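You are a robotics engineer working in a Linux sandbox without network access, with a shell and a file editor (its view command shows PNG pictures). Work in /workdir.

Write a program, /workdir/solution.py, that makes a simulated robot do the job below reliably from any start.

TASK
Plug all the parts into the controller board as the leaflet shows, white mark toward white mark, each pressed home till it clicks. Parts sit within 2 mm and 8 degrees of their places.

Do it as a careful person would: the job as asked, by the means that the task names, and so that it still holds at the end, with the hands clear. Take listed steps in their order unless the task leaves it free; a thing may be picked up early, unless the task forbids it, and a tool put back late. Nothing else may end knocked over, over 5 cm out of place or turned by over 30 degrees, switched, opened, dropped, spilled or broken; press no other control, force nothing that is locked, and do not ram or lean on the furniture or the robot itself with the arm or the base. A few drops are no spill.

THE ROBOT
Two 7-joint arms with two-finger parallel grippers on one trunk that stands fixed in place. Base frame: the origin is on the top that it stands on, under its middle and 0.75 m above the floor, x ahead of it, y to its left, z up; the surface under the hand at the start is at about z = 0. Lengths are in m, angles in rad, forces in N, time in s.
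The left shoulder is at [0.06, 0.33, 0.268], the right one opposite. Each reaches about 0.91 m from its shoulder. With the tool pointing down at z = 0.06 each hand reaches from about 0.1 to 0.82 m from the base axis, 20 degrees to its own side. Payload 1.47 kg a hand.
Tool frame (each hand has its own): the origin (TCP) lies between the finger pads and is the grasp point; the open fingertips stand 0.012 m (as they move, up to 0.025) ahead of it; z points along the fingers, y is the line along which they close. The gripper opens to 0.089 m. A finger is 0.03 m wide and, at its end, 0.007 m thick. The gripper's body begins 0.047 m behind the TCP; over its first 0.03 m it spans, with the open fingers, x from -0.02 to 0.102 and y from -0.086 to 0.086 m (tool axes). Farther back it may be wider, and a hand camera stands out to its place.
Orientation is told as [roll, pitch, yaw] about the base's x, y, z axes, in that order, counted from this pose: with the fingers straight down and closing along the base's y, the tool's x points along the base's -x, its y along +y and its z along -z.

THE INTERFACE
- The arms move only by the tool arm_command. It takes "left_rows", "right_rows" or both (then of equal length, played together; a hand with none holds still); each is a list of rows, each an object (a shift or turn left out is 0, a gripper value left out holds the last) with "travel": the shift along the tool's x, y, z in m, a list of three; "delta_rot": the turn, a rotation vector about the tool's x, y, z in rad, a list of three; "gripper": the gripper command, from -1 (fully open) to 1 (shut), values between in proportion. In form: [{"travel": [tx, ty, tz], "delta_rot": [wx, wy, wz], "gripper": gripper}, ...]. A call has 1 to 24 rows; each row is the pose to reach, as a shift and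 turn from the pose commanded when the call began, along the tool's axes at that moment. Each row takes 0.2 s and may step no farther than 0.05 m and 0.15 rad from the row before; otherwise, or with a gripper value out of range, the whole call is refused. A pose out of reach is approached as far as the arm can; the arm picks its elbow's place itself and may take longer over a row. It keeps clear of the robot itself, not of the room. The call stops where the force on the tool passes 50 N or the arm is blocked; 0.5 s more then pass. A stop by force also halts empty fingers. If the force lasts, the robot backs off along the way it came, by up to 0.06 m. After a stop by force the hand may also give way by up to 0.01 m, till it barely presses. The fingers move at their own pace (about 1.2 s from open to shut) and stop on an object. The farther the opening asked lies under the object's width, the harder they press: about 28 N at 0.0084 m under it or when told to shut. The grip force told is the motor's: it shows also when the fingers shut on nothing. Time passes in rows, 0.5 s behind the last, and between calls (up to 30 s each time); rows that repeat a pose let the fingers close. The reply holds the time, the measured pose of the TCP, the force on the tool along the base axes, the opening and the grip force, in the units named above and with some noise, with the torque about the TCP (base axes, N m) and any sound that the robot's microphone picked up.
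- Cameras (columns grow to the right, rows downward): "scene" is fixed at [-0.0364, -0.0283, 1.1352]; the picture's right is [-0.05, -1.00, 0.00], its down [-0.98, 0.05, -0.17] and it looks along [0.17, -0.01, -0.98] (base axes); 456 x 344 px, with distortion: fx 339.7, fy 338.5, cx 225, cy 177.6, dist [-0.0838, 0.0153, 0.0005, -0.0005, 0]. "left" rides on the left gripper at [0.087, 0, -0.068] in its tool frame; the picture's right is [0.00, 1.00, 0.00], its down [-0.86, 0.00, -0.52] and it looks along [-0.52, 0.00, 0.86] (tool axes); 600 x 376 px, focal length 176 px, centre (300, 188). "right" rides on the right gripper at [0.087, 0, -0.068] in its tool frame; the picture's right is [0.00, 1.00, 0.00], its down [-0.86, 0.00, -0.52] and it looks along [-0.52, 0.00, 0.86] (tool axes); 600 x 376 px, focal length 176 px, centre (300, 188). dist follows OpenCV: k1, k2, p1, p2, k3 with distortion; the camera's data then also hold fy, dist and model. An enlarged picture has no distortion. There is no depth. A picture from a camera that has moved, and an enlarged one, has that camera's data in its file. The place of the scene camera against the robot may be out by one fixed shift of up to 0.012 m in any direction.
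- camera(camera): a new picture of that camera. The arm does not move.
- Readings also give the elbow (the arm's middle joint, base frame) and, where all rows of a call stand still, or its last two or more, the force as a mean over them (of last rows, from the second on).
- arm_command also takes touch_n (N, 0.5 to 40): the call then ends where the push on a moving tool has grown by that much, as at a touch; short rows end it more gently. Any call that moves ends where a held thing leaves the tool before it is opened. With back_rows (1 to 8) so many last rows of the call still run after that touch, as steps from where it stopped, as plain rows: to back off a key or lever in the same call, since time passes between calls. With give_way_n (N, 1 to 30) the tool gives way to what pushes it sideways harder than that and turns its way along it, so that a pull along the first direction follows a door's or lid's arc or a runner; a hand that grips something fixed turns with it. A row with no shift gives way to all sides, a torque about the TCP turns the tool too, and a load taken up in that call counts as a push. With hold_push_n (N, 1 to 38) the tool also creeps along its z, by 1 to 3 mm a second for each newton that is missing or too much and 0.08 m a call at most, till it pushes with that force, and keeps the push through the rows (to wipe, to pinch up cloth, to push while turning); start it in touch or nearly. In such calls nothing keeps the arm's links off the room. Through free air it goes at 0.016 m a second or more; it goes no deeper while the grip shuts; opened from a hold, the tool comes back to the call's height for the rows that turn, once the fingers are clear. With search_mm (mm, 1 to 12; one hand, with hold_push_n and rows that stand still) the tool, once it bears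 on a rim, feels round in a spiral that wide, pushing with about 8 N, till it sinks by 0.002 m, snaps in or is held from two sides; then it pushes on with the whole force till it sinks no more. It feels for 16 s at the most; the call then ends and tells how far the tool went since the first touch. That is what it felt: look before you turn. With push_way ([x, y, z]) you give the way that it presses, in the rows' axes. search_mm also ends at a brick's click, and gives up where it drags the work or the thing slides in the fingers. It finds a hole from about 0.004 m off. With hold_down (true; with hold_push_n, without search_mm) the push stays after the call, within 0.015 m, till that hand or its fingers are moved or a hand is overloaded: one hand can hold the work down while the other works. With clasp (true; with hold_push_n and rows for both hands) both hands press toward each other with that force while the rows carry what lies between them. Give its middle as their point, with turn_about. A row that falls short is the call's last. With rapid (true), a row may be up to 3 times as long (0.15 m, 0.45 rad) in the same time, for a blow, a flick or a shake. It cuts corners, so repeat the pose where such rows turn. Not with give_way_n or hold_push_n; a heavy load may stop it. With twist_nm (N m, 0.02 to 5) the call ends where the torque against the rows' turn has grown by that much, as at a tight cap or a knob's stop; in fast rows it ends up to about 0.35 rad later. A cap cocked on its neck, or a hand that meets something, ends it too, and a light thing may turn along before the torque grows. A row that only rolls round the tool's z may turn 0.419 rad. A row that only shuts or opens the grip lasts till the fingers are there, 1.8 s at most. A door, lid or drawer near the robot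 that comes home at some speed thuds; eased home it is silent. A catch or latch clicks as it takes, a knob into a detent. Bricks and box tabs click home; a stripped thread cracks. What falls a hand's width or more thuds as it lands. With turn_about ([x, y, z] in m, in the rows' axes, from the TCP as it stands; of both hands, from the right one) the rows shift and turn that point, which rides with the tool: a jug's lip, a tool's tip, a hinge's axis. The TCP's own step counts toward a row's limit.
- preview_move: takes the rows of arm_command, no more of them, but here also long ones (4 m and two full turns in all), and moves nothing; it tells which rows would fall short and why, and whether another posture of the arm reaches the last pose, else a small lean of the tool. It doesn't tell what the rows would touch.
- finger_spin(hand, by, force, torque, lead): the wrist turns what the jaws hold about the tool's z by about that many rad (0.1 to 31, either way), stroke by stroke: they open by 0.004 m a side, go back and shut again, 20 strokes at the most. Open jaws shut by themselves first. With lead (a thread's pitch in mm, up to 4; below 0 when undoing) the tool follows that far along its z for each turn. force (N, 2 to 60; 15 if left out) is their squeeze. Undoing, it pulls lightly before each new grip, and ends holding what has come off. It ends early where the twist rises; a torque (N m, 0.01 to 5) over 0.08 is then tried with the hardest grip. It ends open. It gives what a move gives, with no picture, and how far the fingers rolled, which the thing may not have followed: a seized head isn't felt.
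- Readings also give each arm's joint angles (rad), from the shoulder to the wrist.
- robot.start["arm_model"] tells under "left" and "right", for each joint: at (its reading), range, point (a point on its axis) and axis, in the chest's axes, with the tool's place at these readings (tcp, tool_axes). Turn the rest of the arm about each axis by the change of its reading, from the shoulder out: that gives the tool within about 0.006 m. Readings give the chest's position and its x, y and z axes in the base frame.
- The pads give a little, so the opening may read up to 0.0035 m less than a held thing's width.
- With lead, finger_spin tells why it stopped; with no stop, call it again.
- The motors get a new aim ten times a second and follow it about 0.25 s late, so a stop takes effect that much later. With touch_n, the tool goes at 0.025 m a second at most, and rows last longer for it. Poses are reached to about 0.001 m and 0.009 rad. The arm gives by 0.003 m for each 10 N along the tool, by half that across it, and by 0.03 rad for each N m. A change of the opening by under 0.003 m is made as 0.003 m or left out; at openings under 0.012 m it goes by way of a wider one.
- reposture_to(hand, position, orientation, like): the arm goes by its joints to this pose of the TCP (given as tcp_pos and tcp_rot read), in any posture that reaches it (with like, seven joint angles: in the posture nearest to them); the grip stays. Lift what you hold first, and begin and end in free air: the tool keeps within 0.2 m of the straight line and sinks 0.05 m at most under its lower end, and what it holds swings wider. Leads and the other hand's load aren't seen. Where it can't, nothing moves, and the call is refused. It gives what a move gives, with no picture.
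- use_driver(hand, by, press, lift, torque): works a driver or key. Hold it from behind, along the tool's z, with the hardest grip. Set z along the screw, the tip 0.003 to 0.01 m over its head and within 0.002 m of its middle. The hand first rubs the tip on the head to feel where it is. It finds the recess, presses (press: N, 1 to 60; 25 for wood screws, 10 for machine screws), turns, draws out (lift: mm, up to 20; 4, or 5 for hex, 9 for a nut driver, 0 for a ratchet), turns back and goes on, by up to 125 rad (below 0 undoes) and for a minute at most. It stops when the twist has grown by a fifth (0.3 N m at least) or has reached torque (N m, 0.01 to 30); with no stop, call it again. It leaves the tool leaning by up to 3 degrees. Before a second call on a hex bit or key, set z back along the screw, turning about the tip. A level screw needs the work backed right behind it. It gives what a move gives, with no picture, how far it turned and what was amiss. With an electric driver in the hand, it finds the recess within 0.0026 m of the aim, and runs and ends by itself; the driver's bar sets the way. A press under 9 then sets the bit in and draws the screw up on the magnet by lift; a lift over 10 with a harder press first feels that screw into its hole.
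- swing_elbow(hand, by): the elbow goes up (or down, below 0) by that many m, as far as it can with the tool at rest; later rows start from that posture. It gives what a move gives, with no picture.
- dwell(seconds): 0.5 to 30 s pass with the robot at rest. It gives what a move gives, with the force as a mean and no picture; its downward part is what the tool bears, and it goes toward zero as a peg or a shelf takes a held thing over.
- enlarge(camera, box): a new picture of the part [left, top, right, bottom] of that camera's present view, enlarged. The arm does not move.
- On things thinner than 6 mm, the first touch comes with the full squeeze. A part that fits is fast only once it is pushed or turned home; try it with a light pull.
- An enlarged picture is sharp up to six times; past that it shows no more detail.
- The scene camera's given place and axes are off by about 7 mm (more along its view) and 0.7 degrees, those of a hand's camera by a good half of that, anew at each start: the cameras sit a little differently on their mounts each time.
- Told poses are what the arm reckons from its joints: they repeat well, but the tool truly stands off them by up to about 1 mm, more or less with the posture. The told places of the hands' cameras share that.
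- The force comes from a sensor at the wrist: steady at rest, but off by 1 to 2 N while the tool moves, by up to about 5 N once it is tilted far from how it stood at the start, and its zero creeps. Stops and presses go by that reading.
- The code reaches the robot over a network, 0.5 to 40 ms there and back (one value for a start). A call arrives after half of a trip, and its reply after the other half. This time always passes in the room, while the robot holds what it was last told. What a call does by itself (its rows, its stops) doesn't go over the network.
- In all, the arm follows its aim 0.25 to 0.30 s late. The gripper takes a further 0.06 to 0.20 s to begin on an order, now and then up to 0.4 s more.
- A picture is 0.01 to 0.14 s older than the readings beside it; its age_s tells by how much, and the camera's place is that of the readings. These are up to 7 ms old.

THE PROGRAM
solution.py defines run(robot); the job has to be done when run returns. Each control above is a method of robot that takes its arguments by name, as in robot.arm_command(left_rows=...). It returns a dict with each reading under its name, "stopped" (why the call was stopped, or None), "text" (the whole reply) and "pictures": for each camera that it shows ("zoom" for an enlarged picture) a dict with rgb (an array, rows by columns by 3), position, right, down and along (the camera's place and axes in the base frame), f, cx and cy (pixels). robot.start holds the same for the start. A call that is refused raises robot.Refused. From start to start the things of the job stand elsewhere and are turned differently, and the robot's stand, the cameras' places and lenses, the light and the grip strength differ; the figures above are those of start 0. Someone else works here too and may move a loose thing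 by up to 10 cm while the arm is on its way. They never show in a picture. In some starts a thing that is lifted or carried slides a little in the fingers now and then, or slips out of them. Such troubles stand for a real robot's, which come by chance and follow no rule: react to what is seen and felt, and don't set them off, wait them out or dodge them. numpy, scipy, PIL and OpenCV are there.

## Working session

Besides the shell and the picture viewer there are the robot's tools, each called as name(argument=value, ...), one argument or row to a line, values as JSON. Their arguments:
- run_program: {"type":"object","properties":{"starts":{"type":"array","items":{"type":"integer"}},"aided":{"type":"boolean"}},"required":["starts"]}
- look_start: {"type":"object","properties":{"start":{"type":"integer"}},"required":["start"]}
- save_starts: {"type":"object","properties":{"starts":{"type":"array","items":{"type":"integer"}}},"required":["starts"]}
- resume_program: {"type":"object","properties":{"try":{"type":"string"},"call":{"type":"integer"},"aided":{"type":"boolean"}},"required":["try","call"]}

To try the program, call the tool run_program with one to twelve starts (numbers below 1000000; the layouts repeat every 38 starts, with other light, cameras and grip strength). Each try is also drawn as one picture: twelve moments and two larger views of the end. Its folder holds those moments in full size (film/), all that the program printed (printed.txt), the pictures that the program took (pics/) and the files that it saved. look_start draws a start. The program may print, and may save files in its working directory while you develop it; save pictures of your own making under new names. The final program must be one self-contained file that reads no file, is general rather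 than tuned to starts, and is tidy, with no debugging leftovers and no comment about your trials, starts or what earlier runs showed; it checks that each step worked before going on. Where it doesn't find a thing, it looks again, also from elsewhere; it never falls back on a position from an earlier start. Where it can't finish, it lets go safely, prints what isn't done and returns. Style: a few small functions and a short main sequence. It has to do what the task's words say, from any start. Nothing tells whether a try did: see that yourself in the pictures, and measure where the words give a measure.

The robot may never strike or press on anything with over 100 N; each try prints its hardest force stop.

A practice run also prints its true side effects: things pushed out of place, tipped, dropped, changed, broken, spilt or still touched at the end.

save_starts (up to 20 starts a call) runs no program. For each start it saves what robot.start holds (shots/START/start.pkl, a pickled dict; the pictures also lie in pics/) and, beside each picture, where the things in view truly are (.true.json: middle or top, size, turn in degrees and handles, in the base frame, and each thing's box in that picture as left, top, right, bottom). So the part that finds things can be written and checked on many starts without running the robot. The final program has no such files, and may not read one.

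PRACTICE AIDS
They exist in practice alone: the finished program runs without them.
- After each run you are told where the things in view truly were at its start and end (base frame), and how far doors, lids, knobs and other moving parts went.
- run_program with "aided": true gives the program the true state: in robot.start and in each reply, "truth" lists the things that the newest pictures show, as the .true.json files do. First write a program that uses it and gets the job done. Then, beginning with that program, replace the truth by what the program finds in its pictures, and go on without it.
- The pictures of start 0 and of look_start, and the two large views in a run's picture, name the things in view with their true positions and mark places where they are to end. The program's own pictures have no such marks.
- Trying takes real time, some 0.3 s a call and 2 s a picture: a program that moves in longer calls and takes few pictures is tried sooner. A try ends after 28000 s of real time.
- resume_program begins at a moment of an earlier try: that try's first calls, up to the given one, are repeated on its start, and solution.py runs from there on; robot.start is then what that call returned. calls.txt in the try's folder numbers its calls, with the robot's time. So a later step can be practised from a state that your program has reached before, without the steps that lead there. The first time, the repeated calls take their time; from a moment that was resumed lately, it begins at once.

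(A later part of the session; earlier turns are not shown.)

```bash
cd /workdir && wc -l src/*.py && cat src/a_head.py src/b_kin.py src/c_parts.py
```

```text
   66 src/a_head.py
   47 src/b_kin.py
  126 src/c_parts.py
  123 src/d_view.py
  353 src/e_find.py
  240 src/f_plan.py
  180 src/g_arm.py
  198 src/h_job.py
 1333 total
"""Plug the loose parts into the controller board, in the leaflet's order, mark toward mark.

The hand cameras are calibrated on the board's white marks and map the table. Each part is found by
matching its shape to the pictures, stood up if it lies, and pressed into its socket till it clicks.
Poses are 4 x 4 matrices in the base frame; lengths are in metres unless a table says mm.
"""
from collections import Counter, namedtuple
from contextlib import suppress
from itertools import cycle, pairwise, product

import cv2
import numpy as np
from scipy.optimize import least_squares, linear_sum_assignment, minimize
from scipy.sparse.csgraph import dijkstra
from scipy.spatial.transform import Rotation

MM = 0.001
UP = np.array([0, 0, 1.0])


# ---------------------------------------------------------------- geometry

def turn(axis, angle):
    """Rotation matrices about one coordinate axis."""
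    angle = np.asarray(angle, float)
    matrix = np.zeros(angle.shape + (3, 3))
    i, j = (axis + 1) % 3, (axis + 2) % 3
    matrix[..., axis, axis] = 1
    matrix[..., i, i] = matrix[..., j, j] = np.cos(angle)
    matrix[..., j, i] = np.sin(angle)
    matrix[..., i, j] = -np.sin(angle)
    return matrix


def pose(position=(0, 0, 0), rotation=np.eye(3)):
    matrix = np.eye(4)
    matrix[:3, :3], matrix[:3, 3] = rotation, position
    return matrix


def apply(frame, points):
    return np.asarray(points) @ frame[:3, :3].T + frame[:3, 3]


def raised(frame, height):
    return pose((0, 0, height)) @ frame


def rotvec(rotation):
    return Rotation.from_matrix(rotation).as_rotvec()


def close(first, second, distance, angle):
    """Whether two poses differ by less than a distance and an angle."""
    return (np.linalg.norm(first[:3, 3] - second[:3, 3]) < distance
            and (first[:3, :3] * second[:3, :3]).sum() > 1 + 2 * np.cos(angle))


def wrap(angle):
    return (angle + np.pi) % (2 * np.pi) - np.pi


def grid(*axes):
    return np.stack(np.meshgrid(*axes, indexing='ij'), -1)


# ---------------------------------------------------------------- the arms' build

SIDES = {'left': 1, 'right': -1}
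SHOULDER = {side: np.array([0.06, 0.33 * sign, 0.268]) for side, sign in SIDES.items()}
JOINT_SIGN = {'left': np.array([-1, 1, -1, 1, -1, 1, -1]), 'right': np.ones(7)}
UPPER_ARM, FOREARM, HAND = np.array([[0.0525, 0, 0.293], [-0.0775, 0, 0.3425], [-0.076, 0, 0.2468]])
JOINT_LOW = np.array([-3.054, -2.024, -3.054, -0.05, -3.054, -1.658, -3.054])
JOINT_HIGH = np.array([3.054, 2.059, 3.054, 3.159, 3.054, 3.106, 3.054])
DOWN = np.diag([-1.0, 1.0, -1.0])
CAMERA = np.array([0.087, 0, -0.068])


def forward(side, joints):
    """Elbow, wrist, TCP and tool axes at these joint angles."""
    q = np.moveaxis(joints * JOINT_SIGN[side], -1, 0)
    upper = turn(2, q[0]) @ turn(1, q[1]) @ turn(2, q[2])
    fore = upper @ turn(1, q[3])
    hand = fore @ turn(2, q[4]) @ turn(1, q[5])
    elbow = SHOULDER[side] + upper @ UPPER_ARM
    wrist = elbow + fore @ FOREARM
    return elbow, wrist, wrist + hand @ HAND, hand @ turn(2, q[6] + np.pi)


def inverse(side, tool):
    """The postures that reach a tool pose, sampled over the last joint."""
    q7, branch = grid(np.linspace(-3, 3, 121), [1, -1]).reshape(-1, 2).T
    hand = tool[:3, :3] @ turn(2, np.pi - q7)
    reach = tool[:3, 3] - hand @ HAND - SHOULDER[side]
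    a, b = np.linalg.norm(UPPER_ARM), np.linalg.norm(FOREARM)
    with np.errstate(invalid='ignore'):
        q4 = np.arccos(UPPER_ARM @ FOREARM / a / b) + np.arccos(((reach ** 2).sum(1) - a * a - b * b) / (2 * a * b))
        x, y, z = np.einsum('nji,nj->in', hand, reach)
        q6 = branch * np.arccos((turn(1, -q4) @ UPPER_ARM + FOREARM)[:, 2] / np.hypot(x, z)) - np.arctan2(x, z)
        q5 = np.pi - np.arctan2(y, x * np.cos(q6) + z * np.sin(q6))
        upper = hand @ turn(1, -q6) @ turn(2, -q5) @ turn(1, -q4)
        q = np.stack([np.arctan2(upper[:, 1, 2], upper[:, 0, 2]), np.arccos(upper[:, 2, 2]),
                      np.arctan2(upper[:, 2, 1], -upper[:, 2, 0]), q4, q5, q6, q7], 1)
        q = wrap(np.vstack([q, q * [1, -1, 1, 1, 1, 1, 1] + [np.pi, 0, np.pi, 0, 0, 0, 0]])) * JOINT_SIGN[side]
        return q[((q > JOINT_LOW + 0.06) & (q < JOINT_HIGH - 0.06)).all(1)]


def viewpoint(camera, yaw, pitch):
    """The tool pose that puts the hand's camera at a point."""
    rotation = turn(2, yaw) @ turn(1, pitch) @ DOWN
    return pose(camera - rotation @ CAMERA, rotation)


# ---------------------------------------------------------------- the parts' shapes (mm)
# A part's frame has its origin under the middle of its foot, z up, and the white mark toward -x.

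HUES = {'blue': 220, 'green': 135, 'red': 1, 'yellow': 52, 'brown': 20, 'orange': 29, 'purple': 264, 'screen': 70}
COLOURS = ['floor', *HUES, 'black', 'metal', 'mark', 'hole']
Face = namedtuple('Face', 'colour corners normal')


def box(colour, depth, width, low, high, x=0, y=0):
    """The faces of a box; one of no depth or height is a patch on another's face."""
    corners = MM * grid([x - depth / 2, x + depth / 2], [y - width / 2, y + width / 2], [low, high])
    sides = [(2, 1)] if low == high else [(0, int(x > 0))] if depth == 0 else product(range(3), (0, 1))
    return [Face(colour, corners.take(end, axis).reshape(4, 3)[[0, 1, 3, 2]], (2 * end - 1) * np.eye(3)[axis])
            for axis, end in sides]


def drum(colour, diameter, low, high):
    """The mantle, which has no one normal, and the ends of a cylinder; one of no height is a round patch."""
    ring = turn(2, np.arange(24) * np.pi / 12)[:, :, 0] * diameter / 2
    foot, top = MM * (ring + (0, 0, low)), MM * (ring + (0, 0, high))
    faces = [Face(colour, np.vstack([foot, top]), np.zeros(3)), Face(colour, foot, -UP), Face(colour, top, UP)]
    return faces[2:] if low == high else faces


def shell(low, high, step):
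    """Points all over the faces of a box."""
    points = grid(*(np.linspace(a, b, int((b - a) / step) + 2) for a, b in zip(low, high)))
    return points[(np.isclose(points, low) | np.isclose(points, high)).any(3)]


def skin(solid, round):
    """Points all over a solid."""
    corners = np.vstack([face.corners for face in solid])
    if round:
        return np.linspace(corners[:24], corners[24:48], 24).reshape(-1, 3)
    return shell(corners.min(0), corners.max(0), 1.5 * MM)


class Kind:
    """A kind of part: its telling colour, its solids as lists of faces and how many turns of it look alike.

    Its socket's rim and, once it is seated, its foot lie so many mm over the board.
    """

    def __init__(self, name, colour, solids, turns=1, round=False, rim=8, foot=4):
        self.name, self.colour, self.turns, self.round, self.rim, self.foot = name, colour, turns, round, rim * MM, foot * MM
        self.faces = [face for solid in solids for face in solid]
        self.corners = np.vstack([face.corners for face in self.faces])
        self.ends = np.cumsum([0] + [len(face.corners) for face in self.faces])
        self.normals = np.array([face.normal for face in self.faces])
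        self.levels = np.array([solid[0].corners[:, 2].mean() for solid in solids for _ in solid])
        self.colours = np.array([0] + [COLOURS.index(face.colour) for face in self.faces])
        self.size = np.ptp(self.corners, axis=0)
        self.middle, self.area = self.size * UP / 2, (self.size / MM).prod() ** (2 / 3)
        self.spot = np.vstack([face.corners for face in self.faces if face.colour == colour]).mean(0)
        self.skin = np.vstack([skin(solid, round) for solid in solids])
        sides = [0] if round else np.arange(4 // turns) * np.pi / 2
        self.rests = [np.eye(3), *(self.settle(turn(2, side)) for side in sides), turn(1, np.pi)]

    def settle(self, roll):
        """How the part lies on one of its sides."""
        leans = turn(1, np.radians(np.arange(-115, -65, 0.5))) @ roll
        return leans[np.argmax(((self.corners - self.middle) @ leans[:, 2].T).min(0))]

    def resting(self, rotation, x, y, floor):
        """The pose in which the part, turned so, has its middle over a point and rests on a level."""
        shift = -rotation @ self.middle
        return pose((x + shift[0], y + shift[1], floor - (self.corners @ rotation[2]).min()), rotation)

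    def alike(self, first, second):
        """Whether two poses are turned so much the same that they call for the same handling."""
        across, upright = first[:3, 0] @ second[:3, 0], first[2, 2] > 0.7
        if first[:3, 2] @ second[:3, 2] < 0.9:
            return False
        if upright and self.turns == 1:
            return across > 0.9
        return self.round or abs(across) > 0.9


def plug(ways):
    width = 0.8 + 7.6 * ways
    body = box('green', 15, width, 8, 23.7) + box('mark', 4, 11, 23.7, 23.7, -5.3)
    for y in 7.5 * (np.arange(ways) - (ways - 1) / 2):
        body += box('hole', 0, 4.4, 11.8, 16.6, 7.5, y) + box('metal', 4, 4, 23.7, 23.7, 1.5, y)
    return Kind(f'{ways}-way plug', 'green', [box('green', 12, width - 1.3, 0, 8), body])


def fuse(colour):
    blades = [box('metal', 2, 8, 0, 9, y=y) for y in (-8.5, 8.5)]
    solids = [*blades, box(colour, 8, 27.5, 9, 28), box(colour, 10, 29.5, 28, 31)]
    return Kind(f'{colour} fuse', colour, solids, turns=2, rim=11)


PLUGS, FUSES = [plug(ways) for ways in (2, 3, 4)], [fuse('yellow'), fuse('red')]
RELAY = Kind('relay', 'blue', [
    box('black', 27, 21, 0, 7), box('blue', 28, 22, 7, 33.5) + box('mark', 4, 13, 33.5, 33.5, -10.5)])
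CAPACITOR = Kind('capacitor', 'brown', [
    drum('brown', 21.8, 0, 35) + drum('metal', 17, 35, 35) + box('mark', 5, 6.5, 35, 35, -8.3)
    + box('mark', 0, 6, 2, 34, -10.9)], round=True)
DRIVER = Kind('motor driver', 'red', [
    box('black', 21, 15.5, 0, 8), box('red', 23, 17, 8, 10) + box('mark', 4, 12, 10, 10, -9),
    box('red', 16, 15, 10, 22.6, 1.8)])
BUZZER = Kind('buzzer', 'black', [drum('black', 24.7, 0, 19) + drum('mark', 5, 19, 19)], turns=12, round=True)
PROCESSOR = Kind('processor', 'purple', [
    box('black', 24, 50, 0, 9), box('purple', 27, 53, 9, 11) + box('mark', 4.5, 14.5, 11, 11, -11),
    box('metal', 18, 22, 11, 14, y=7.5), box('metal', 8, 8, 11, 14.5, y=-22.5)])
KNOB = Kind('knob', 'orange', [drum('orange', 20.7, 0, 18) + box('mark', 9, 3, 18, 18, -5.6)], round=True, rim=19, foot=9)
DISPLAY = Kind('display', 'screen', [
    box('black', 27, 54, 0, 8),
    box('blue', 31, 57.5, 8, 17.7) + box('screen', 19, 50, 17.7, 17.7, 3) + box('mark', 4, 14, 17.7, 17.7, -12)])


class Socket(namedtuple('Socket', 'kind x y')):
    """The kind of part that a socket takes and its place in the board's frame (mm)."""

    def seat(self, board):
        return board @ pose((self.x * MM, self.y * MM, self.kind.foot))


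# In the leaflet's order.
SOCKETS = [Socket(kind, x, y) for kind, x, row in (
    (PLUGS[0], 82, [110]), (PLUGS[1], 82, [60]), (PLUGS[2], 82, [5]), (FUSES[0], 82, [-58]), (FUSES[1], 82, [-112]),
    (RELAY, 25.7, [110, 60, 10]), (CAPACITOR, 27.6, [-55, -110]), (DRIVER, -27.1, [110, 60]), (BUZZER, -27.1, [-110]),
    (PROCESSOR, -27.1, [-22]), (KNOB, -75.8, [-25, -95]), (DISPLAY, -77.8, [80])) for y in row]
```

```bash
cd /workdir && cat src/g_arm.py src/h_job.py
```

```text
# ---------------------------------------------------------------- moving an arm

class Trouble(Exception):
    """A step did not go as planned."""


class Lost(Trouble):
    """Something is not where it was last seen."""


class Barred(Trouble):
    """An arm can't get to a pose; the arguments are the arm and that pose."""


class Arm:
    """One arm with its hand and its camera; it keeps the points of what it holds, and whether it has heard a click."""

    def __init__(self, robot, side):
        self.robot, self.side, self.sign = robot, side, SIDES[side]
        self.mount, self.cast, self.load, self.clicked = np.eye(4), None, [], False
        self.home = viewpoint((0.2, 0.6 * self.sign, 0.47), 0.6 * self.sign, 0.2)
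        self.note(robot.start)
        picture = robot.start['pictures'][side]
        self.lens = View(self, picture, picture['rgb'])
        self.eye = np.linalg.inv(self.tool) @ self.lens.told

    def note(self, reply):
        rotation = Rotation.from_euler('xyz', reply[f'{self.side}_tcp_rot']).as_matrix() @ DOWN
        self.tool = pose(reply[f'{self.side}_tcp_pos'], rotation)
        self.joints, self.width = np.array(reply[f'{self.side}_joint angles']), reply[f'{self.side}_grip_width']
        self.clicked |= 'snap' in reply['text']
        if len(self.load) and ('left the tool' in reply['text'] or self.empty()):
            self.load = []
            raise Lost('a part has slipped out of the fingers')
        return reply['stopped']

    def empty(self):
        return self.width < 0.004

    def parked(self):
        return close(self.tool, self.home, 0.02, 0.2)

    def hovers(self, tool):
        return close(self.tool, raised(tool, HOVER), 0.02, 0.3)

    def rows(self, target, stride=0.03):
        """The rows of a straight move."""
        change = np.linalg.inv(self.tool) @ target
        shift, spin = change[:3, 3], rotvec(change[:3, :3])
        count = min(int(max(np.linalg.norm(shift) / stride, np.linalg.norm(spin) / 0.1)) + 1, 24)
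        return [{'travel': (shift * share).tolist(), 'delta_rot': (spin * share).tolist()}
                for share in np.arange(1, count + 1) / count]

    def command(self, rows, **options):
        return self.note(self.robot.arm_command(**{f'{self.side}_rows': rows}, **options))

    def move(self, target, stride=0.03, **options):
        return self.command(self.rows(target, stride), **options)

    def reaches(self, target):
        return 'fall short' not in self.robot.preview_move(**{f'{self.side}_rows': self.rows(target)})['text']

    def grip(self, opening):
        return self.command([{'gripper': 1 - 2 * min(opening / OPEN, 1)}])

    def rest(self, seconds=0.5):
        return self.note(self.robot.dwell(seconds=seconds))

    def route(self, room, tool, lift, refused):
        """Postures that lead through free air to so far over a pose, ending in one that suits going down to it."""
        def untried(joints):
            return all(np.abs(joints - other).max() > 0.3 for other in refused)

        def best(target, near, pull=20):
            joints = np.reshape(list(filter(untried, room.postures(self.side, target))), (-1, 7))
            return list(joints[np.argsort(strain(joints, near) + pull * np.abs(joints - near).max(1))[:1]])

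        def seconds(start, end):
            stops = pieces(self.side, start, end)
            free = all(map(untried, stops)) and room.passable(self.side, start, end, points, [self.joints, goal])
            return len(stops) + np.abs(end - start).max() if free else np.inf

        points = np.vstack([BODY, fingers(self.width), *self.load])
        for goal in [joints for low in best(tool, self.joints, 0) for joints in best(raised(tool, lift), low)]:
            over = [joints for near, low in ((self.joints, self.tool), (goal, raised(tool, lift)))
                    for height in (0.06, 0.15) for joints in best(raised(low, height), near)]
            drawn_in = [joints + share * (tucked(self.side, joints) - joints)
                        for joints in np.linspace(self.joints, goal, 3) for share in (0.15, 0.4, 1)]
            nodes = [self.joints, *over, *drawn_in, goal]
            times = [[seconds(start, end) if i < j else 0 for j, end in enumerate(nodes)] for i, start in enumerate(nodes)]
            _, before = dijkstra(times, directed=False, indices=0, return_predecessors=True)
            path = [len(nodes) - 1]
            while path[0] > 0:
                path.insert(0, before[path[0]])
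            if path[0] == 0:
                return [joints for i, j in pairwise(path) for joints in pieces(self.side, nodes[i], nodes[j])]
        raise Barred(self, tool)

    def travel(self, room, tool, lift=0):
        """Go by the joints to a pose, or to so far over it; where the robot refuses a way, try another."""
        refused = []
        while len(refused) < 8:
            stops = self.route(room, tool, lift, refused)
            try:
                for joints in stops:
                    self.reposture(raised(tool, lift) if joints is stops[-1] else pose(*forward(self.side, joints)[2:]), joints)
                return
            except self.robot.Refused:
                refused.append(joints)
        raise Barred(self, tool)

    def reposture(self, tool, joints):
        angles = Rotation.from_matrix(tool[:3, :3] @ DOWN).as_euler('xyz')
        reply = self.robot.reposture_to(hand=self.side, position=tool[:3, 3].tolist(), orientation=angles.tolist(), like=joints.tolist())
        if self.note(reply):
            raise Lost(reply['stopped'])

    def enlarged(self, left, top, zoom):
        height, width = np.floor_divide(self.lens.rgb.shape[:2], zoom)
        box = [int(edge) for edge in (left, top, left + width, top + height)]
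        return self.robot.enlarge(camera=self.side, box=box)['pictures']['zoom']

    def look(self, point, zoom):
        """An enlarged view round a point."""
        self.rest()
        self.lens.told, size = self.tool @ self.eye, np.array(self.lens.rgb.shape[1::-1])
        picture = self.enlarged(*np.clip(self.lens.project(point) - size / zoom / 2, 0, size - size // zoom), zoom)
        return View(self, picture, picture['rgb'])

    def scan(self, zoom, rows):
        """A sharp wide view, put together from rows of enlarged pictures that are brought to one exposure."""
        def evened(tile, row, column):
            gain = whole[row * height:(row + 1) * height, column * width:(column + 1) * width].mean((0, 1)) / tile.mean((0, 1))
            return np.uint8(np.minimum(tile * gain, 255))

        self.rest(0.7)
        whole = self.robot.camera(camera=self.side)['pictures'][self.side]['rgb']
        height, width = np.floor_divide(whole.shape[:2], zoom)
        tiles = [[self.enlarged(column * width, row * height, zoom) for column in range(zoom)] for row in range(rows)]
        return View(self, tiles[0][0], np.vstack([np.hstack([evened(tile['rgb'], i, j) for j, tile in enumerate(row)])
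                                                  for i, row in enumerate(tiles)]))

    def push(self, force, **options):
        """Push straight down with a force, unless the click has come."""
        if not self.clicked:
            self.command([{}] * 6, hold_push_n=force, push_way=(-self.tool[2, :3]).tolist(), **options)

    def caught(self):
        """Whether the held part is stopped when it is moved a little forward and back."""
        start = self.tool
        stops = [self.move(pose((shift, 0, 0)) @ start, 0.001, touch_n=4) for shift in (0.0025, -0.0025)]
        self.move(start)
        return all(stops)

    def insert(self, tool, depth):
        """Feel the held part into a socket of this depth and push it; tell whether it is in."""
        for _ in range(2):
            if self.move(raised(tool, depth + 0.004), touch_n=5):
                break
            self.rest()
        if (self.tool - tool)[2, 3] > depth + 0.008:
            raise Lost('something is in the way')
        self.move(raised(tool, -0.003), 0.0015, touch_n=4)
        if (self.tool - tool)[2, 3] > 0.002:
            self.push(26, search_mm=3)
        self.push(26)
        return self.clicked or self.caught()

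    def rise(self, height):
        """Go straight up to a height, and open the fingers there."""
        rows = self.rows(raised(self.tool, max(height - self.tool[2, 3], 0)))
        self.command([*rows, rows[-1] | {'gripper': -1}])

    def let_go(self):
        """Open the fingers a little and rise clear."""
        self.load = []
        self.grip(self.width + 2 * PLAY)
        self.rise(self.tool[2, 3] + HOVER)


# ---------------------------------------------------------------- the job

class Job:
    """Both arms, what they know of the table, and the sockets that are done."""

    def __init__(self, robot):
        self.arms = [Arm(robot, side) for side in SIDES]
        self.seated, self.barred, self.bench, self.first_sight, self.stale = [], [], None, None, True
        self.lookouts = cycle([(0.31, 0.4), (0.25, 0.3), (0.35, 0.5)])

    def bring(self, arm, tool, lift=0):
        """Get the other arm out of the way and this one to a pose, or to so far over it."""
        room = Room(self.bench.heights() if self.bench else np.zeros(CELLS, np.float32))
        for other in self.arms:
            if other is not arm and not other.parked():
                other.travel(room, other.home)
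        if arm:
            arm.travel(room, tool, lift)

    def view_board(self, arm, ahead, middle):
        """A wide view from so far ahead over the board, which is thought to lie at that y, and its pose in that view."""
        for x, y in ((ahead, 0.1), (0.28, -0.1), (0.25, 0.25), (0.22, 0)):
            self.bring(arm, viewpoint((x, middle + y * arm.sign, 0.45), 0, 0.33))
            view = arm.scan(4, 3)
            if (board := find_board(view, find_marks(view, 0.2))) is not None:
                return view, raised(board, BOARD_TOP - board[2, 3])
        raise Lost('the board is not in sight')

    def calibrate(self, arm, overview, board):
        """Learn how the arm's camera sits and tints; give the board's pose as it then shows."""
        views = [overview]
        for x, y, yaw, pitch in ((-0.12, 0, 0, 0), (-0.08, -0.07, 1.57, 0.1), (-0.08, 0.07, -1.57, 0.1)):
            self.bring(arm, viewpoint(apply(board, (x, y * arm.sign, 0.19)), yaw * arm.sign, pitch))
            views.append(arm.scan(2, 2))
        if (board := calibrate(arm, views, board)) is None:
            raise Lost("the board's marks are not clear")
        arm.cast = white_balance(overview, board)
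        return board

    def survey(self):
        """Map the table and find the loose parts, each time from other places."""
        views, board = [], self.bench.board if self.bench else np.eye(4)
        ahead, aside = next(self.lookouts)
        for arm in self.arms:
            view, board = self.view_board(arm, ahead, board[1, 3])
            if arm.cast is None:
                board = self.calibrate(arm, view, board)
            self.bring(arm, viewpoint((ahead, board[1, 3] + aside * arm.sign, 0.45), 0, 0.33))
            views += [view, arm.scan(4, 3)]
        self.bench, self.first_sight = Bench(*map_ground(views, board), board, self.seated), self.first_sight or (views, board)
        self.bench.seek(views, *self.first_sight)
        self.barred, self.stale = [], False

    def examine(self, arm, part):
        """Look closely at a part from where the arm is, and from other sides while its pose is in doubt."""
        sides = iter(np.arctan2(-arm.tool[0, 1], arm.tool[1, 1]) + np.pi * np.array([1, 0.5, -0.5, 0.25, -0.25]))
        while self.bench.inspect(part, arm.look(part.middle(), 3)):
            for yaw in sides if self.bench.doubtful(part) else []:
                with suppress(Barred):
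                    self.bring(arm, viewpoint(part.middle() + turn(2, yaw) @ (-0.13, 0, 0.18), yaw, 0))
                    break
            else:
                return
        raise Lost(f'the {part.kind.name} is not where it was')

    def take(self, part, grip):
        """Come down round a part and close on it; give the grip as it has turned out."""
        arm, tool = grip.arm, part.pose @ np.linalg.inv(grip.hold)
        part.patches = []
        if not arm.reaches(tool):
            raise Barred(arm, tool)
        arm.command([row | {'gripper': 1 - 2 * (grip.width + 2 * PLAY) / OPEN} for row in arm.rows(raised(tool, HOVER))])
        if not arm.move(tool, touch_n=7):
            arm.grip(0)
        if abs(arm.width - grip.width) > 0.003:
            arm.let_go()
            raise Lost(f'the {part.kind.name} was not gripped')
        self.bench.loose.remove(part)
        hold = pose((np.linalg.inv(arm.tool) @ tool)[:3, 3] * (1, 0, 1)) @ grip.hold
        arm.load = apply(hold, part.kind.corners)
        return grip._replace(hold=hold)

    def set_down(self, kind, grip, goal):
        """Carry the held part to a place and let go of it there."""
        arm, tool = grip.arm, goal @ np.linalg.inv(grip.hold)
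        self.bring(arm, tool, HOVER)
        if not arm.reaches(tool):
            raise Barred(arm, tool)
        arm.move(raised(tool, -MM), touch_n=5)
        if (arm.tool - tool)[2, 3] > 0.009:
            raise Lost('something is in the way')
        arm.let_go()
        self.bench.loose.append(Part(kind, goal))

    def plug_in(self, socket, grip, seat):
        """Carry the held part to its socket and push it home."""
        arm, board, point = grip.arm, self.bench.board, seat[:3, 3]
        tool = seat @ np.linalg.inv(grip.hold)
        self.bring(arm, tool, HOVER)
        seen = sight_board(arm.look(point, 2), board, point)
        if seen is None and (seen := sight_board(arm.scan(3, 3), board, point)) is None:
            raise Lost('the board is not where it was')
        self.bench.place(seen)
        tool = seen @ np.linalg.inv(board) @ tool
        if not close(seen, board, 0.01, 0.1):
            self.stale = True
            return self.plug_in(socket, grip, tool @ grip.hold)
        if not arm.reaches(tool):
            raise Barred(arm, tool)
        if not arm.insert(tool, socket.kind.rim - socket.kind.foot):
            raise Trouble(f'the {socket.kind.name} did not go in')
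        arm.let_go()
        if not arm.clicked:
            self.press(arm, socket)

    def press(self, arm, socket):
        """Press a part that sits in its socket harder than the grip can, with the shut fingertips."""
        top = raised(socket.seat(self.bench.board), socket.kind.size[2] + reach(0))
        tool = min((top @ pose(rotation=turn(2, yaw) @ DOWN) for yaw in np.arange(4) * np.pi / 2),
                   key=lambda tool: strain(inverse(arm.side, tool), arm.joints).min(initial=np.inf))
        self.bring(arm, tool, 0.04)
        arm.grip(0)
        if arm.move(raised(tool, -0.003), touch_n=5) and (arm.tool - tool)[2, 3] < 0.003:
            arm.push(38)
        arm.rise(tool[2, 3] + HOVER)
        if not arm.clicked:
            raise Lost(f'the {socket.kind.name} did not click')

    def put_back(self, part, grip):
        """After a failed step, return a part that is still held, or else lower it where it is; get the hand clear."""
        arm = grip.arm
        with suppress(Trouble):
            arm.move(raised(arm.tool, max(0.13 - arm.tool[2, 3], 0)))
            if len(arm.load):
                return self.set_down(part.kind, grip, part.pose)
        self.stale = True
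        with suppress(Trouble):
            if len(arm.load):
                arm.move(raised(arm.tool, 0.02 - arm.tool[2, 3]), touch_n=5)
                arm.let_go()
        arm.rise(0.13)

    def choose(self, socket):
        """A part for a socket, first one that has fallen on the board, and the next step with it."""
        def rank(part):
            return self.bench.fixed[cells(part.middle())] < BOARD_TOP - MM, flips(part.kind, part.pose), not part.patches

        for part in sorted((part for part in self.bench.loose if part.kind is socket.kind), key=rank):
            if step := Planner(self.bench, self.arms, part, socket, self.barred).plan():
                return part, step
        raise Lost(f'no {socket.kind.name} is in sight and in reach')

    def advance(self, socket):
        """Do the next thing toward filling a socket: look at a part, set it down better, or plug it in."""
        part, step = self.choose(socket)
        arm, tool = step.grip.arm, part.pose @ np.linalg.inv(step.grip.hold)
        if not (part.patches and arm.hovers(tool)):
            self.bring(arm, tool, HOVER)
            return self.examine(arm, part)
        grip = self.take(part, step.grip)
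        try:
            arm.move(raised(tool, HOVER))
            self.plug_in(socket, grip, step.goal) if step.seats else self.set_down(part.kind, grip, step.goal)
        except Trouble:
            self.put_back(part, grip)
            raise

    def fill(self, socket):
        """Work on a socket till its part has clicked, looking over the table again whenever something is amiss."""
        surveys = 0
        for _ in range(30):
            try:
                if self.stale:
                    surveys += 1
                    self.survey()
                self.advance(socket)
            except Barred as trouble:
                self.barred.append(trouble.args)
            except Trouble as trouble:
                print(trouble)
                self.stale |= isinstance(trouble, Lost)
            for arm in self.arms:
                if arm.clicked:
                    arm.clicked = False
                    return self.seated.append(socket)
            if self.stale and surveys == 6:
                return


def run(robot):
    job = Job(robot)
    for socket in 2 * SOCKETS:
        if socket not in job.seated:
            job.fill(socket)
    with suppress(Trouble):
        job.bring(None, None)
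    if left_over := [socket.kind.name for socket in SOCKETS if socket not in job.seated]:
        print('Not plugged in:', ', '.join(left_over))
```

```bash
cd /workdir && cat src/d_view.py src/f_plan.py
```

```text
# ---------------------------------------------------------------- pictures and the board

class View:
    """A hand camera's picture; the camera's told place is corrected by the arm's calibration."""

    def __init__(self, arm, picture, rgb):
        self.arm, self.rgb, self.focal = arm, rgb, picture['f']
        self.centre = np.array([picture['cx'], picture['cy']]) - 0.5
        axes = Rotation.from_matrix(np.array([picture[name] for name in ('right', 'down', 'along')]).T)
        self.told = pose(picture['position'], axes.as_matrix())

    def camera(self):
        return self.told @ self.arm.mount

    def project(self, points):
        seen = apply(np.linalg.inv(self.camera()), points)
        return seen[..., :2] / np.maximum(seen[..., 2:], 0.01) * self.focal + self.centre

    def hit(self, pixels, height):
        """Where the rays of these pixels meet a level plane."""
        camera = self.camera()
        rays = (pixels - self.centre) / self.focal @ camera[:3, :2].T + camera[:3, 2]
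        return camera[:3, 3] + rays * (height - camera[2, 3]) / np.minimum(rays[..., 2:], -0.01)

    def sample(self, points):
        """The colours seen at a sheet of points; black outside the picture and behind the open gripper."""
        pixels = self.project(points).astype(np.float32)
        rgb = cv2.remap(cv2.GaussianBlur(self.rgb, (0, 0), 0.7), pixels, None, cv2.INTER_LINEAR)
        aside, down = np.abs(pixels[..., 0] - self.centre[0]) / self.focal, (pixels[..., 1] - self.centre[1]) / self.focal
        rgb[(down > 0.72) | (down > 0.12) & (aside > 0.26) & (aside < 0.38 + down)] = 0
        return rgb


MARKS = MM * np.array([(x, y, 0) for x, row in (
    (70.1, (110, 60, 5)), (6.2, (110, 60, 10)), (10.4, (-55, -110)), (-43.7, (110, 60)), (-45.3, (-22,)),
    (-97.4, (80,)), (-90.8, (-25, -95))) for y in row])
BOARD_SIZE, BOARD_TOP = np.array([0.22, 0.31]), 0.017


def find_marks(view, slack):
    """The pixels at the middles of white patches that measure 10 x 4 mm, give or take a share."""
    scale = view.focal / (view.camera()[2, 3] - BOARD_TOP)
    kernel = np.ones((int(0.006 * scale) * 2 + 1,) * 2, np.uint8)
    bright = cv2.morphologyEx(cv2.GaussianBlur(view.rgb, (0, 0), 0.7).min(2), cv2.MORPH_TOPHAT, kernel)
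    peak = cv2.dilate(bright, np.ones((int(0.0012 * scale) * 2 + 3,) * 2, np.uint8))
    _, labels, stats, _ = cv2.connectedComponentsWithStats(((bright > peak // 2) & (peak > 35)).astype(np.uint8))
    found = []
    for label, (left, top, width, height, area) in enumerate(stats):
        if area > 16 and max(width, height) < 0.025 * scale:
            pixels = np.argwhere(labels[top:top + height, left:left + width] == label)[:, ::-1] + (left, top)
            points = view.hit(pixels, BOARD_TOP)
            short, long = np.sqrt(12 * np.abs(np.linalg.eigvalsh(np.cov(points[:, :2].T))))
            if abs(short / 0.0046 - 1) < 0.12 + slack and abs(long / 0.0104 - 1) < slack:
                found.append(view.project(points.mean(0)))
    return np.array(found).reshape(-1, 2)


def match_marks(view, pixels, board):
    """Pair the found pixels with those of the board's marks that their sockets don't hide."""
    gaps = np.linalg.norm(view.hit(pixels, board[2, 3])[:, None] - apply(board, MARKS), axis=2)
    camera = apply(np.linalg.inv(board), view.camera()[:3, 3])
    found, marks = np.nonzero((gaps < 0.004) & (camera[0] < MARKS[:, 0] + 0.15 * camera[2]))
    return view, pixels[found], MARKS[marks]


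def find_board(view, pixels):
    """The board's pose that puts the most of its marks on found ones, or None."""
    seen, marks = view.hit(pixels, BOARD_TOP)[:, :2] @ [1, 1j], MARKS[:, :2] @ [1, 1j]
    a, b, c, d = np.indices((len(seen),) * 2 + (len(marks),) * 2).reshape(4, -1)
    spin = (seen[a] - seen[b]) / (marks[c] - marks[d] + 1e-9)
    likely = (c < d) & (np.abs(marks[c] - marks[d]) > 0.07) & (np.abs(np.abs(spin) - 1) < 0.12)
    spin, middle = spin[likely], (seen[a] - spin * marks[c])[likely]
    counts = [np.clip(1 - (np.abs(seen[:, None] - m - s * marks).min(0) / 0.003) ** 2, 0, 1).sum()
              for s, m in zip(spin, middle)]
    if max(counts, default=0) < 5.2:
        return None
    spin, middle, camera = spin[np.argmax(counts)], middle[np.argmax(counts)], view.camera()[:3, 3]
    return pose(camera + ((middle.real, middle.imag, BOARD_TOP) - camera) / abs(spin), turn(2, np.angle(spin)))


def nudged(frame, change):
    """A pose changed by (x, y, yaw)."""
    return pose(frame[:3, 3] + (*change[:2], 0), turn(2, change[2]) @ frame[:3, :3])


def mark_errors(matches, board):
    return np.concatenate([(view.hit(pixels, board[2, 3]) - apply(board, marks))[:, :2].ravel()
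                           for view, pixels, marks in matches]) / (0.2 * MM)


def calibrate(arm, views, board):
    """Fit the camera's mount and the board's pose to the marks in several views; give that pose, or None."""
    def errors(values):
        arm.mount = pose(values[:3], Rotation.from_rotvec(values[3:6]).as_matrix())
        return np.r_[mark_errors(matches, nudged(board, values[6:])), values[:3] / 0.008, values[3:6] / 0.015]

    values = np.zeros(9)
    for slack in (0.2, 0.1):
        sightings = [(view, find_marks(view, slack)) for view in views]
        matches = [match_marks(view, pixels, seen) for view, pixels in sightings
                   if (seen := find_board(view, pixels)) is not None]
        if len(matches) < 3:
            return None
        values = least_squares(errors, values, loss='soft_l1', x_scale=0.001).x
        errors(values)
    return nudged(board, values[6:])


def sight_board(view, board, point):
    """The board's pose corrected by the marks in a view, most by those near a point; None if they are too few."""
    def errors(values):
        return np.r_[weights * mark_errors([matched], nudged(board, values)), values[2] / 0.01]

    pixels = find_marks(view, 0.15)
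    if (seen := find_board(view, pixels)) is not None:
        board = raised(seen, BOARD_TOP - seen[2, 3])
    matched = match_marks(view, pixels, board)
    if len(matched[1]) < 2:
        return None
    weights = np.repeat(1 / np.hypot(1, np.linalg.norm(apply(board, matched[2]) - point, axis=1) / 0.05), 2)
    return nudged(board, least_squares(errors, np.zeros(3), loss='soft_l1', x_scale=0.001).x)


# ---------------------------------------------------------------- room for the arms

OPEN, PLAY, HOVER = 0.089, 0.005, 0.08
# One finger, from the middle of its tip's inner edge, and the rest of the hand, in the tool's axes (mm).
FINGER = MM * np.vstack([shell((-15, 0, -38), (15, 7, 0), 5), shell((-8, 7, -38), (8, 13, -10), 7),
                         shell((-18, 0, -72), (18, 42, -38), 11)])
BODY = MM * np.vstack([shell(low, high, 16) for low, high in (
    ((-32, -54, -80), (32, 54, -43)), ((-62, -54, -155), (41, 54, -78)), ((32, -18, -105), (102, 18, -57)),
    ((102, -18, -105), (115, 18, -70)), ((-48, -48, -290), (48, 48, -155)))])


def reach(opening):
    """How far the fingertips stand ahead of the TCP."""
    return 0.0252 - 2.6 * (opening - 0.018) ** 2


def fingers(*openings):
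    one = np.vstack([FINGER + (0, opening / 2, reach(opening)) for opening in openings])
    return np.vstack([one, one * (1, -1, 1)])


def strain(joints, before):
    """How awkward postures are: twisted, stretched, folded, near the joints' limits or far from the one before."""
    margins, change = np.minimum(joints - JOINT_LOW, JOINT_HIGH - joints), np.abs(joints - before)
    elbow, wrist = joints[:, 3], joints[:, 5]
    return (joints ** 2 @ (0.1, 0, 0.4, 0, 0.4, 0, 0) + 2 * (np.maximum(0.6 - margins, 0) ** 2).sum(1)
            + 8 * np.maximum(1.2 - elbow, 0) ** 2 + 8 * np.maximum(elbow - 2.7, 0) + 2 * np.maximum(0.3 - wrist, 0) ** 2
            + 0.2 * change[:, :6].max(1) + 0.06 * change[:, 6])


def pieces(side, start, end):
    """The postures that part a move by the joints into pieces in which the tool neither strays nor sags much."""
    tcp = forward(side, np.linspace(start, end, 12))[2]
    stray = np.linalg.norm(tcp - np.linspace(tcp[0], tcp[-1], 12), axis=1).max()
    if stray < 0.15 and tcp[:, 2].min() > tcp[[0, -1], 2].min() - 0.03:
        return [end]
    return pieces(side, start, (start + end) / 2) + pieces(side, (start + end) / 2, end)


def tucked(side, joints):
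    """The posture that points the same way as this one, with the hand drawn in and up."""
    x, y, _ = forward(side, joints)[1] - SHOULDER[side]
    return np.array([np.arctan2(y, x) * JOINT_SIGN[side][0], -0.2, 0, 1.8, 0, 1.8, joints[6]])


class Room:
    """What a map of heights leaves free for the fingers, the hand and the forearm."""

    def __init__(self, heights):
        self.near, self.wide = cv2.dilate(heights, disc(2)), cv2.dilate(heights, disc(6))
        self.far = cv2.dilate(heights, np.ones((101, 101), np.uint8))

    @staticmethod
    def above(heights, points):
        return (points[..., 2] - heights[cells(points)]).min(-1)

    def gaps(self, tool, *openings):
        """How far the hand could still sink: if it is placed well, and if it is some mm off to a side."""
        tips, body = apply(tool, fingers(*openings)), self.above(self.wide, apply(tool, BODY))
        return min(self.above(self.near, tips), body), min(self.above(self.wide, tips), body - 0.005)

    def forearm_clear(self, side, joints):
        elbow, wrist, _, _ = forward(side, joints)
        forearm = np.linspace(elbow, wrist, 10, axis=-2)
        from_other = np.linalg.norm((forearm - SHOULDER[side] * (1, -1, 1))[..., :2], axis=-1).min(-1)
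        return (self.above(self.far, forearm) > 0.06) & (from_other > 0.22)

    def postures(self, side, tool):
        joints = inverse(side, tool)
        return joints[self.forearm_clear(side, joints)]

    def passable(self, side, start, end, points, tight):
        """Whether the arm, with these points of the tool, goes by its joints from one posture to another in free air.

        Close to the tight postures it need only be getting clear.
        """
        path = np.vstack([tight, np.linspace(start, end, 30)])
        _, _, tcp, axes = forward(side, path)
        gaps, count = self.above(self.wide, tcp[:, None] + points @ axes.transpose(0, 2, 1)), len(tight)
        needed = (gaps[:count] - 2 * MM + 0.2 * np.linalg.norm(tcp[:, None] - tcp[:count], axis=2)).min(1, initial=0.025)
        return (gaps > needed).all() and self.forearm_clear(side, path[count + 3:-3]).all()


# ---------------------------------------------------------------- planning

# A grip holds the part at a pose in the tool's frame. A step carries it so to a goal: its seat, or a free spot.
Grip = namedtuple('Grip', 'cost arm joints hold width')
Step = namedtuple('Step', 'cost grip goal seats')


def squeeze(skin):
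    """Where the pads meet a part, given by its points from between the fingertips: (extent, middle, width)."""
    aside, ahead = np.abs(skin[:, 0]) - 0.015, skin[:, 2]
    may, surely = skin[(aside < 1.5 * MM) & (ahead < 1.5 * MM), 1], skin[(aside < -MM) & (ahead < -MM)]
    touched = [surely[np.abs(surely[:, 1] - end) < 0.3 * MM] for end in (may.min(initial=1), may.max(initial=-1))]
    if min(map(len, touched)) == 0:
        return 0, None, None
    extent = min(np.ptp(points, axis=0).sum() for points in touched)
    return extent, np.mean([points.mean(0) for points in touched], axis=0), np.ptp(may)


def squared(rotation):
    """A part's turn with that of its axes set plumb that is nearest to it."""
    axis = np.argmax(np.abs(rotation[2]))
    top = rotation[:, axis] * np.sign(rotation[2, axis])
    return Rotation.from_rotvec(np.cross(top, UP)).as_matrix() @ rotation


def flips(kind, placed):
    """How often a part has to be tipped over before it can be seated; a fuse is seated straight from its side."""
    return max(int(1.5 - np.clip(placed[2, 2] / 1.4, -0.51, 0.51)) - (kind in FUSES), 0)


def cheapest(steps):
    return min(filter(None, steps), key=lambda step: step.cost, default=None)


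class Planner:
    """Finds the next step toward seating a part in a socket."""

    def __init__(self, bench, arms, part, socket, barred):
        self.bench, self.arms, self.part, self.kind, self.socket, self.barred = bench, arms, part, part.kind, socket, barred
        self.heights = bench.heights(without=part)
        self.room = Room(self.heights)

    def effort(self, arm, tool, before):
        """What it costs an arm to come down to a pose, infinite if it can't or has failed there, and the posture."""
        low, high = self.room.postures(arm.side, tool), self.room.postures(arm.side, raised(tool, HOVER))
        if not (len(low) and len(high)) or any(arm is other and close(tool, failed, 0.02, 0.2) for other, failed in self.barred):
            return np.inf, None
        joints = low[np.argmin(strain(low, before))]
        far = max(np.linalg.norm((tool[:3, 3] - SHOULDER[arm.side])[:2]) - 0.5, 0)
        return (strain(low, before).min() + strain(high, joints).min()) / 2 + 4 * far, joints

    def placings(self, placed, rotation, across):
        """Good places for the hand, so turned, round a part: (cost, tool pose, width)."""
        kind, lying = self.kind, abs(placed[2, 2]) < 0.7
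        middle, skin = apply(placed, kind.middle), apply(placed, kind.skin)
        span, tilt = np.ptp(skin @ rotation[:, 1]), np.arccos(np.clip(-rotation[2, 2], -1, 1))
        for offset in MM * (np.arange(-18, 19, 3) if lying else np.arange(-12, 13, 6)):
            tool = pose(middle + offset * across - reach(span) * rotation[:, 2], rotation)
            gap, safe_gap = self.room.gaps(tool, span, span + 2 * PLAY)
            over_foot = middle[2] - 0.015 * np.sin(tilt) - skin[:, 2].min()
            for lift in {max(1.5 * MM - gap, height * MM - over_foot) for height in ([2] if lying else [4, 6.5, 9, 11.5, 14])}:
                tips = middle + offset * across + lift * UP
                extent, touch, width = squeeze((skin - tips) @ rotation)
                if extent > 0.004:
                    touch = tips + rotation @ touch
                    lever = np.linalg.norm(np.cross(touch - middle, rotation[:, 1]))
                    cost = 4 * ramp(extent, 0.024, 0) + 80 * lever + 1.5 * ramp(safe_gap + lift, MM, -0.002)
                    yield cost, raised(tool, lift) @ pose((0, (touch - tips) @ rotation[:, 1], 0)), width

    def grips(self, placed):
        """The ways to take a part with the hand clear of all else, best first."""
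        axes, found = placed[:3, :3], []
        plumb = np.argmax(np.abs(axes[2]))
        down, count = -np.sign(axes[2, plumb]) * axes[:, plumb], 12 if self.kind.round and plumb == 2 else 4
        tilts = (0, 20, 40) if placed[2, 2] > 0.7 else (0, 15, 30, 37, 45, 52, 60)
        for spin, tilt in product(range(count), {*tilts, *np.negative(tilts)}):
            closing = Rotation.from_rotvec(down * 2 * np.pi * spin / count).apply(axes[:, plumb - 1])
            straight = np.c_[np.cross(closing, down), closing, down]
            rotation = straight @ turn(1, np.radians(tilt))
            for cost, tool, width in sorted(self.placings(placed, rotation, straight[:, 0]), key=lambda entry: entry[0])[:7]:
                for arm in self.arms if self.room.gaps(raised(tool, HOVER), OPEN)[1] > 0.015 else []:
                    effort, joints = self.effort(arm, tool, arm.joints)
                    effort += 0.3 * arm.parked() - 1.5 * arm.hovers(tool)
                    found.append(Grip(cost + effort, arm, joints, np.linalg.inv(tool) @ placed, width))
        return sorted((grip for grip in found if grip.cost < np.inf), key=lambda grip: grip.cost)

    def seatings(self, placed):
        """The steps that carry a part straight to its seat."""
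        for grip, spin in product(self.grips(placed), range(self.kind.turns)):
            seat = self.socket.seat(self.bench.board) @ pose(rotation=turn(2, 2 * np.pi * spin / self.kind.turns))
            tool = seat @ np.linalg.inv(grip.hold)
            tilt, facing = np.arccos(np.clip(-tool[2, 2], -1, 1)), abs(tool[:3, 1] @ self.bench.board[:3, 1])
            beyond = (apply(tool, CAMERA) - seat[:3, 3]) @ self.bench.board[:3, 0]
            if tilt < (1.1 if self.kind in FUSES else 0.4) and beyond < 0.03:
                gap, safe_gap = self.room.gaps(tool, grip.width, grip.width + 2 * PLAY)
                if gap > -0.004:
                    cost = 2 * ramp(gap, 0, -0.004) + ramp(safe_gap, 0, -0.01) + 4 * tilt - 0.3 * facing
                    yield Step(grip.cost + cost + self.effort(grip.arm, tool, grip.joints)[0], grip, seat, True)

    def spots(self, placed):
        """Level places with room round them, well apart: (cost, point)."""
        room = MM * cv2.distanceTransform(np.uint8(self.bench.level & (self.heights < TRAY_RIM - MM)), cv2.DIST_L2, 3)
        points = sheet(np.array([0.1, -0.65, 0]), (45, 130), 0.01).reshape(-1, 3)
        points = points[room[cells(points)] > np.linalg.norm(self.kind.size[:2]) / 2 + 0.015]
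        points[:, 2] = self.heights[cells(points)]
        ends = placed[:3, 3], self.socket.seat(self.bench.board)[:3, 3]
        costs = 60 * np.maximum(0.06 - room[cells(points)], 0) + sum(np.linalg.norm(points - end, axis=1) for end in ends)
        kept = []
        for index in np.argsort(costs):
            if all(np.linalg.norm(points[index] - other) > 0.05 for _, other in kept):
                kept.append((costs[index], points[index]))
        return kept[:24]

    def set_downs(self, placed, tip_over):
        """The steps that carry a part to a free spot, as it rests or tipped a quarter turn toward upright."""
        ways = {}
        for grip in self.grips(placed):
            held = np.linalg.inv(grip.hold)
            for quarter in (1, -1) if tip_over else (0,):
                rest = squared(placed[:3, :3] @ Rotation.from_rotvec(held[:3, 1] * quarter * np.pi / 2).as_matrix())
                tool = self.kind.resting(rest, 0, 0, 0) @ held
                if (not tip_over or rest[2, 2] > placed[2, 2] + 0.5) and apply(tool, np.vstack([fingers(grip.width), BODY]))[:, 2].min() > 1.5 * MM:
                    tilt = np.arccos(np.clip(-tool[2, 2], -1, 1))
                    ways.setdefault((grip.arm, held[:3, :3].round(2).tobytes()), (grip.cost + tilt * (1 if tip_over else 3), grip, rest))
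        for (cost, grip, rest), (spot_cost, spot) in product(sorted(ways.values(), key=lambda way: way[0])[:6], self.spots(placed)):
            for yaw in np.arange(12) * np.pi / 6:
                goal = self.kind.resting(turn(2, yaw) @ rest, *spot)
                tool = goal @ np.linalg.inv(grip.hold)
                gap, safe_gap = self.room.gaps(tool, grip.width + 2 * PLAY)
                if gap > MM:
                    cramped = 2 * ramp(safe_gap, MM, -0.005) + goal[0, 2]
                    yield Step(cost + spot_cost + cramped + self.effort(grip.arm, tool, grip.joints)[0], grip, goal, False)

    def first_step(self, placed, set_downs):
        """The best first step of a way to seat the part with so many set-downs between, at that way's cost; or None."""
        steps = self.set_downs(placed, flips(self.kind, placed) == set_downs) if set_downs else self.seatings(placed)
        tried, best = [], None
        for step in sorted((step for step in steps if step.cost < np.inf), key=lambda step: step.cost):
            if step.seats:
                return step
            if len(tried) == 8 or best and best.cost < step.cost + 3 + 5 * set_downs:
                break
            if not any(close(step.goal, goal, 0.1, 0.7) for goal in tried):
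                tried.append(step.goal)
                if after := self.first_step(step.goal, set_downs - 1):
                    best = cheapest([best, step._replace(cost=step.cost + 2.5 + after.cost)])
        return best

    def plan(self):
        """The next step by the shortest way or, if that is awkward, by one with another set-down; or None."""
        needed = max(flips(self.kind, self.part.pose), self.bench.uneven(self.part))
        best = self.first_step(self.part.pose, needed)
        if not best or best.cost > 8 + 4 * needed:
            best = cheapest([best, self.first_step(self.part.pose, needed + 1)])
        return best
```

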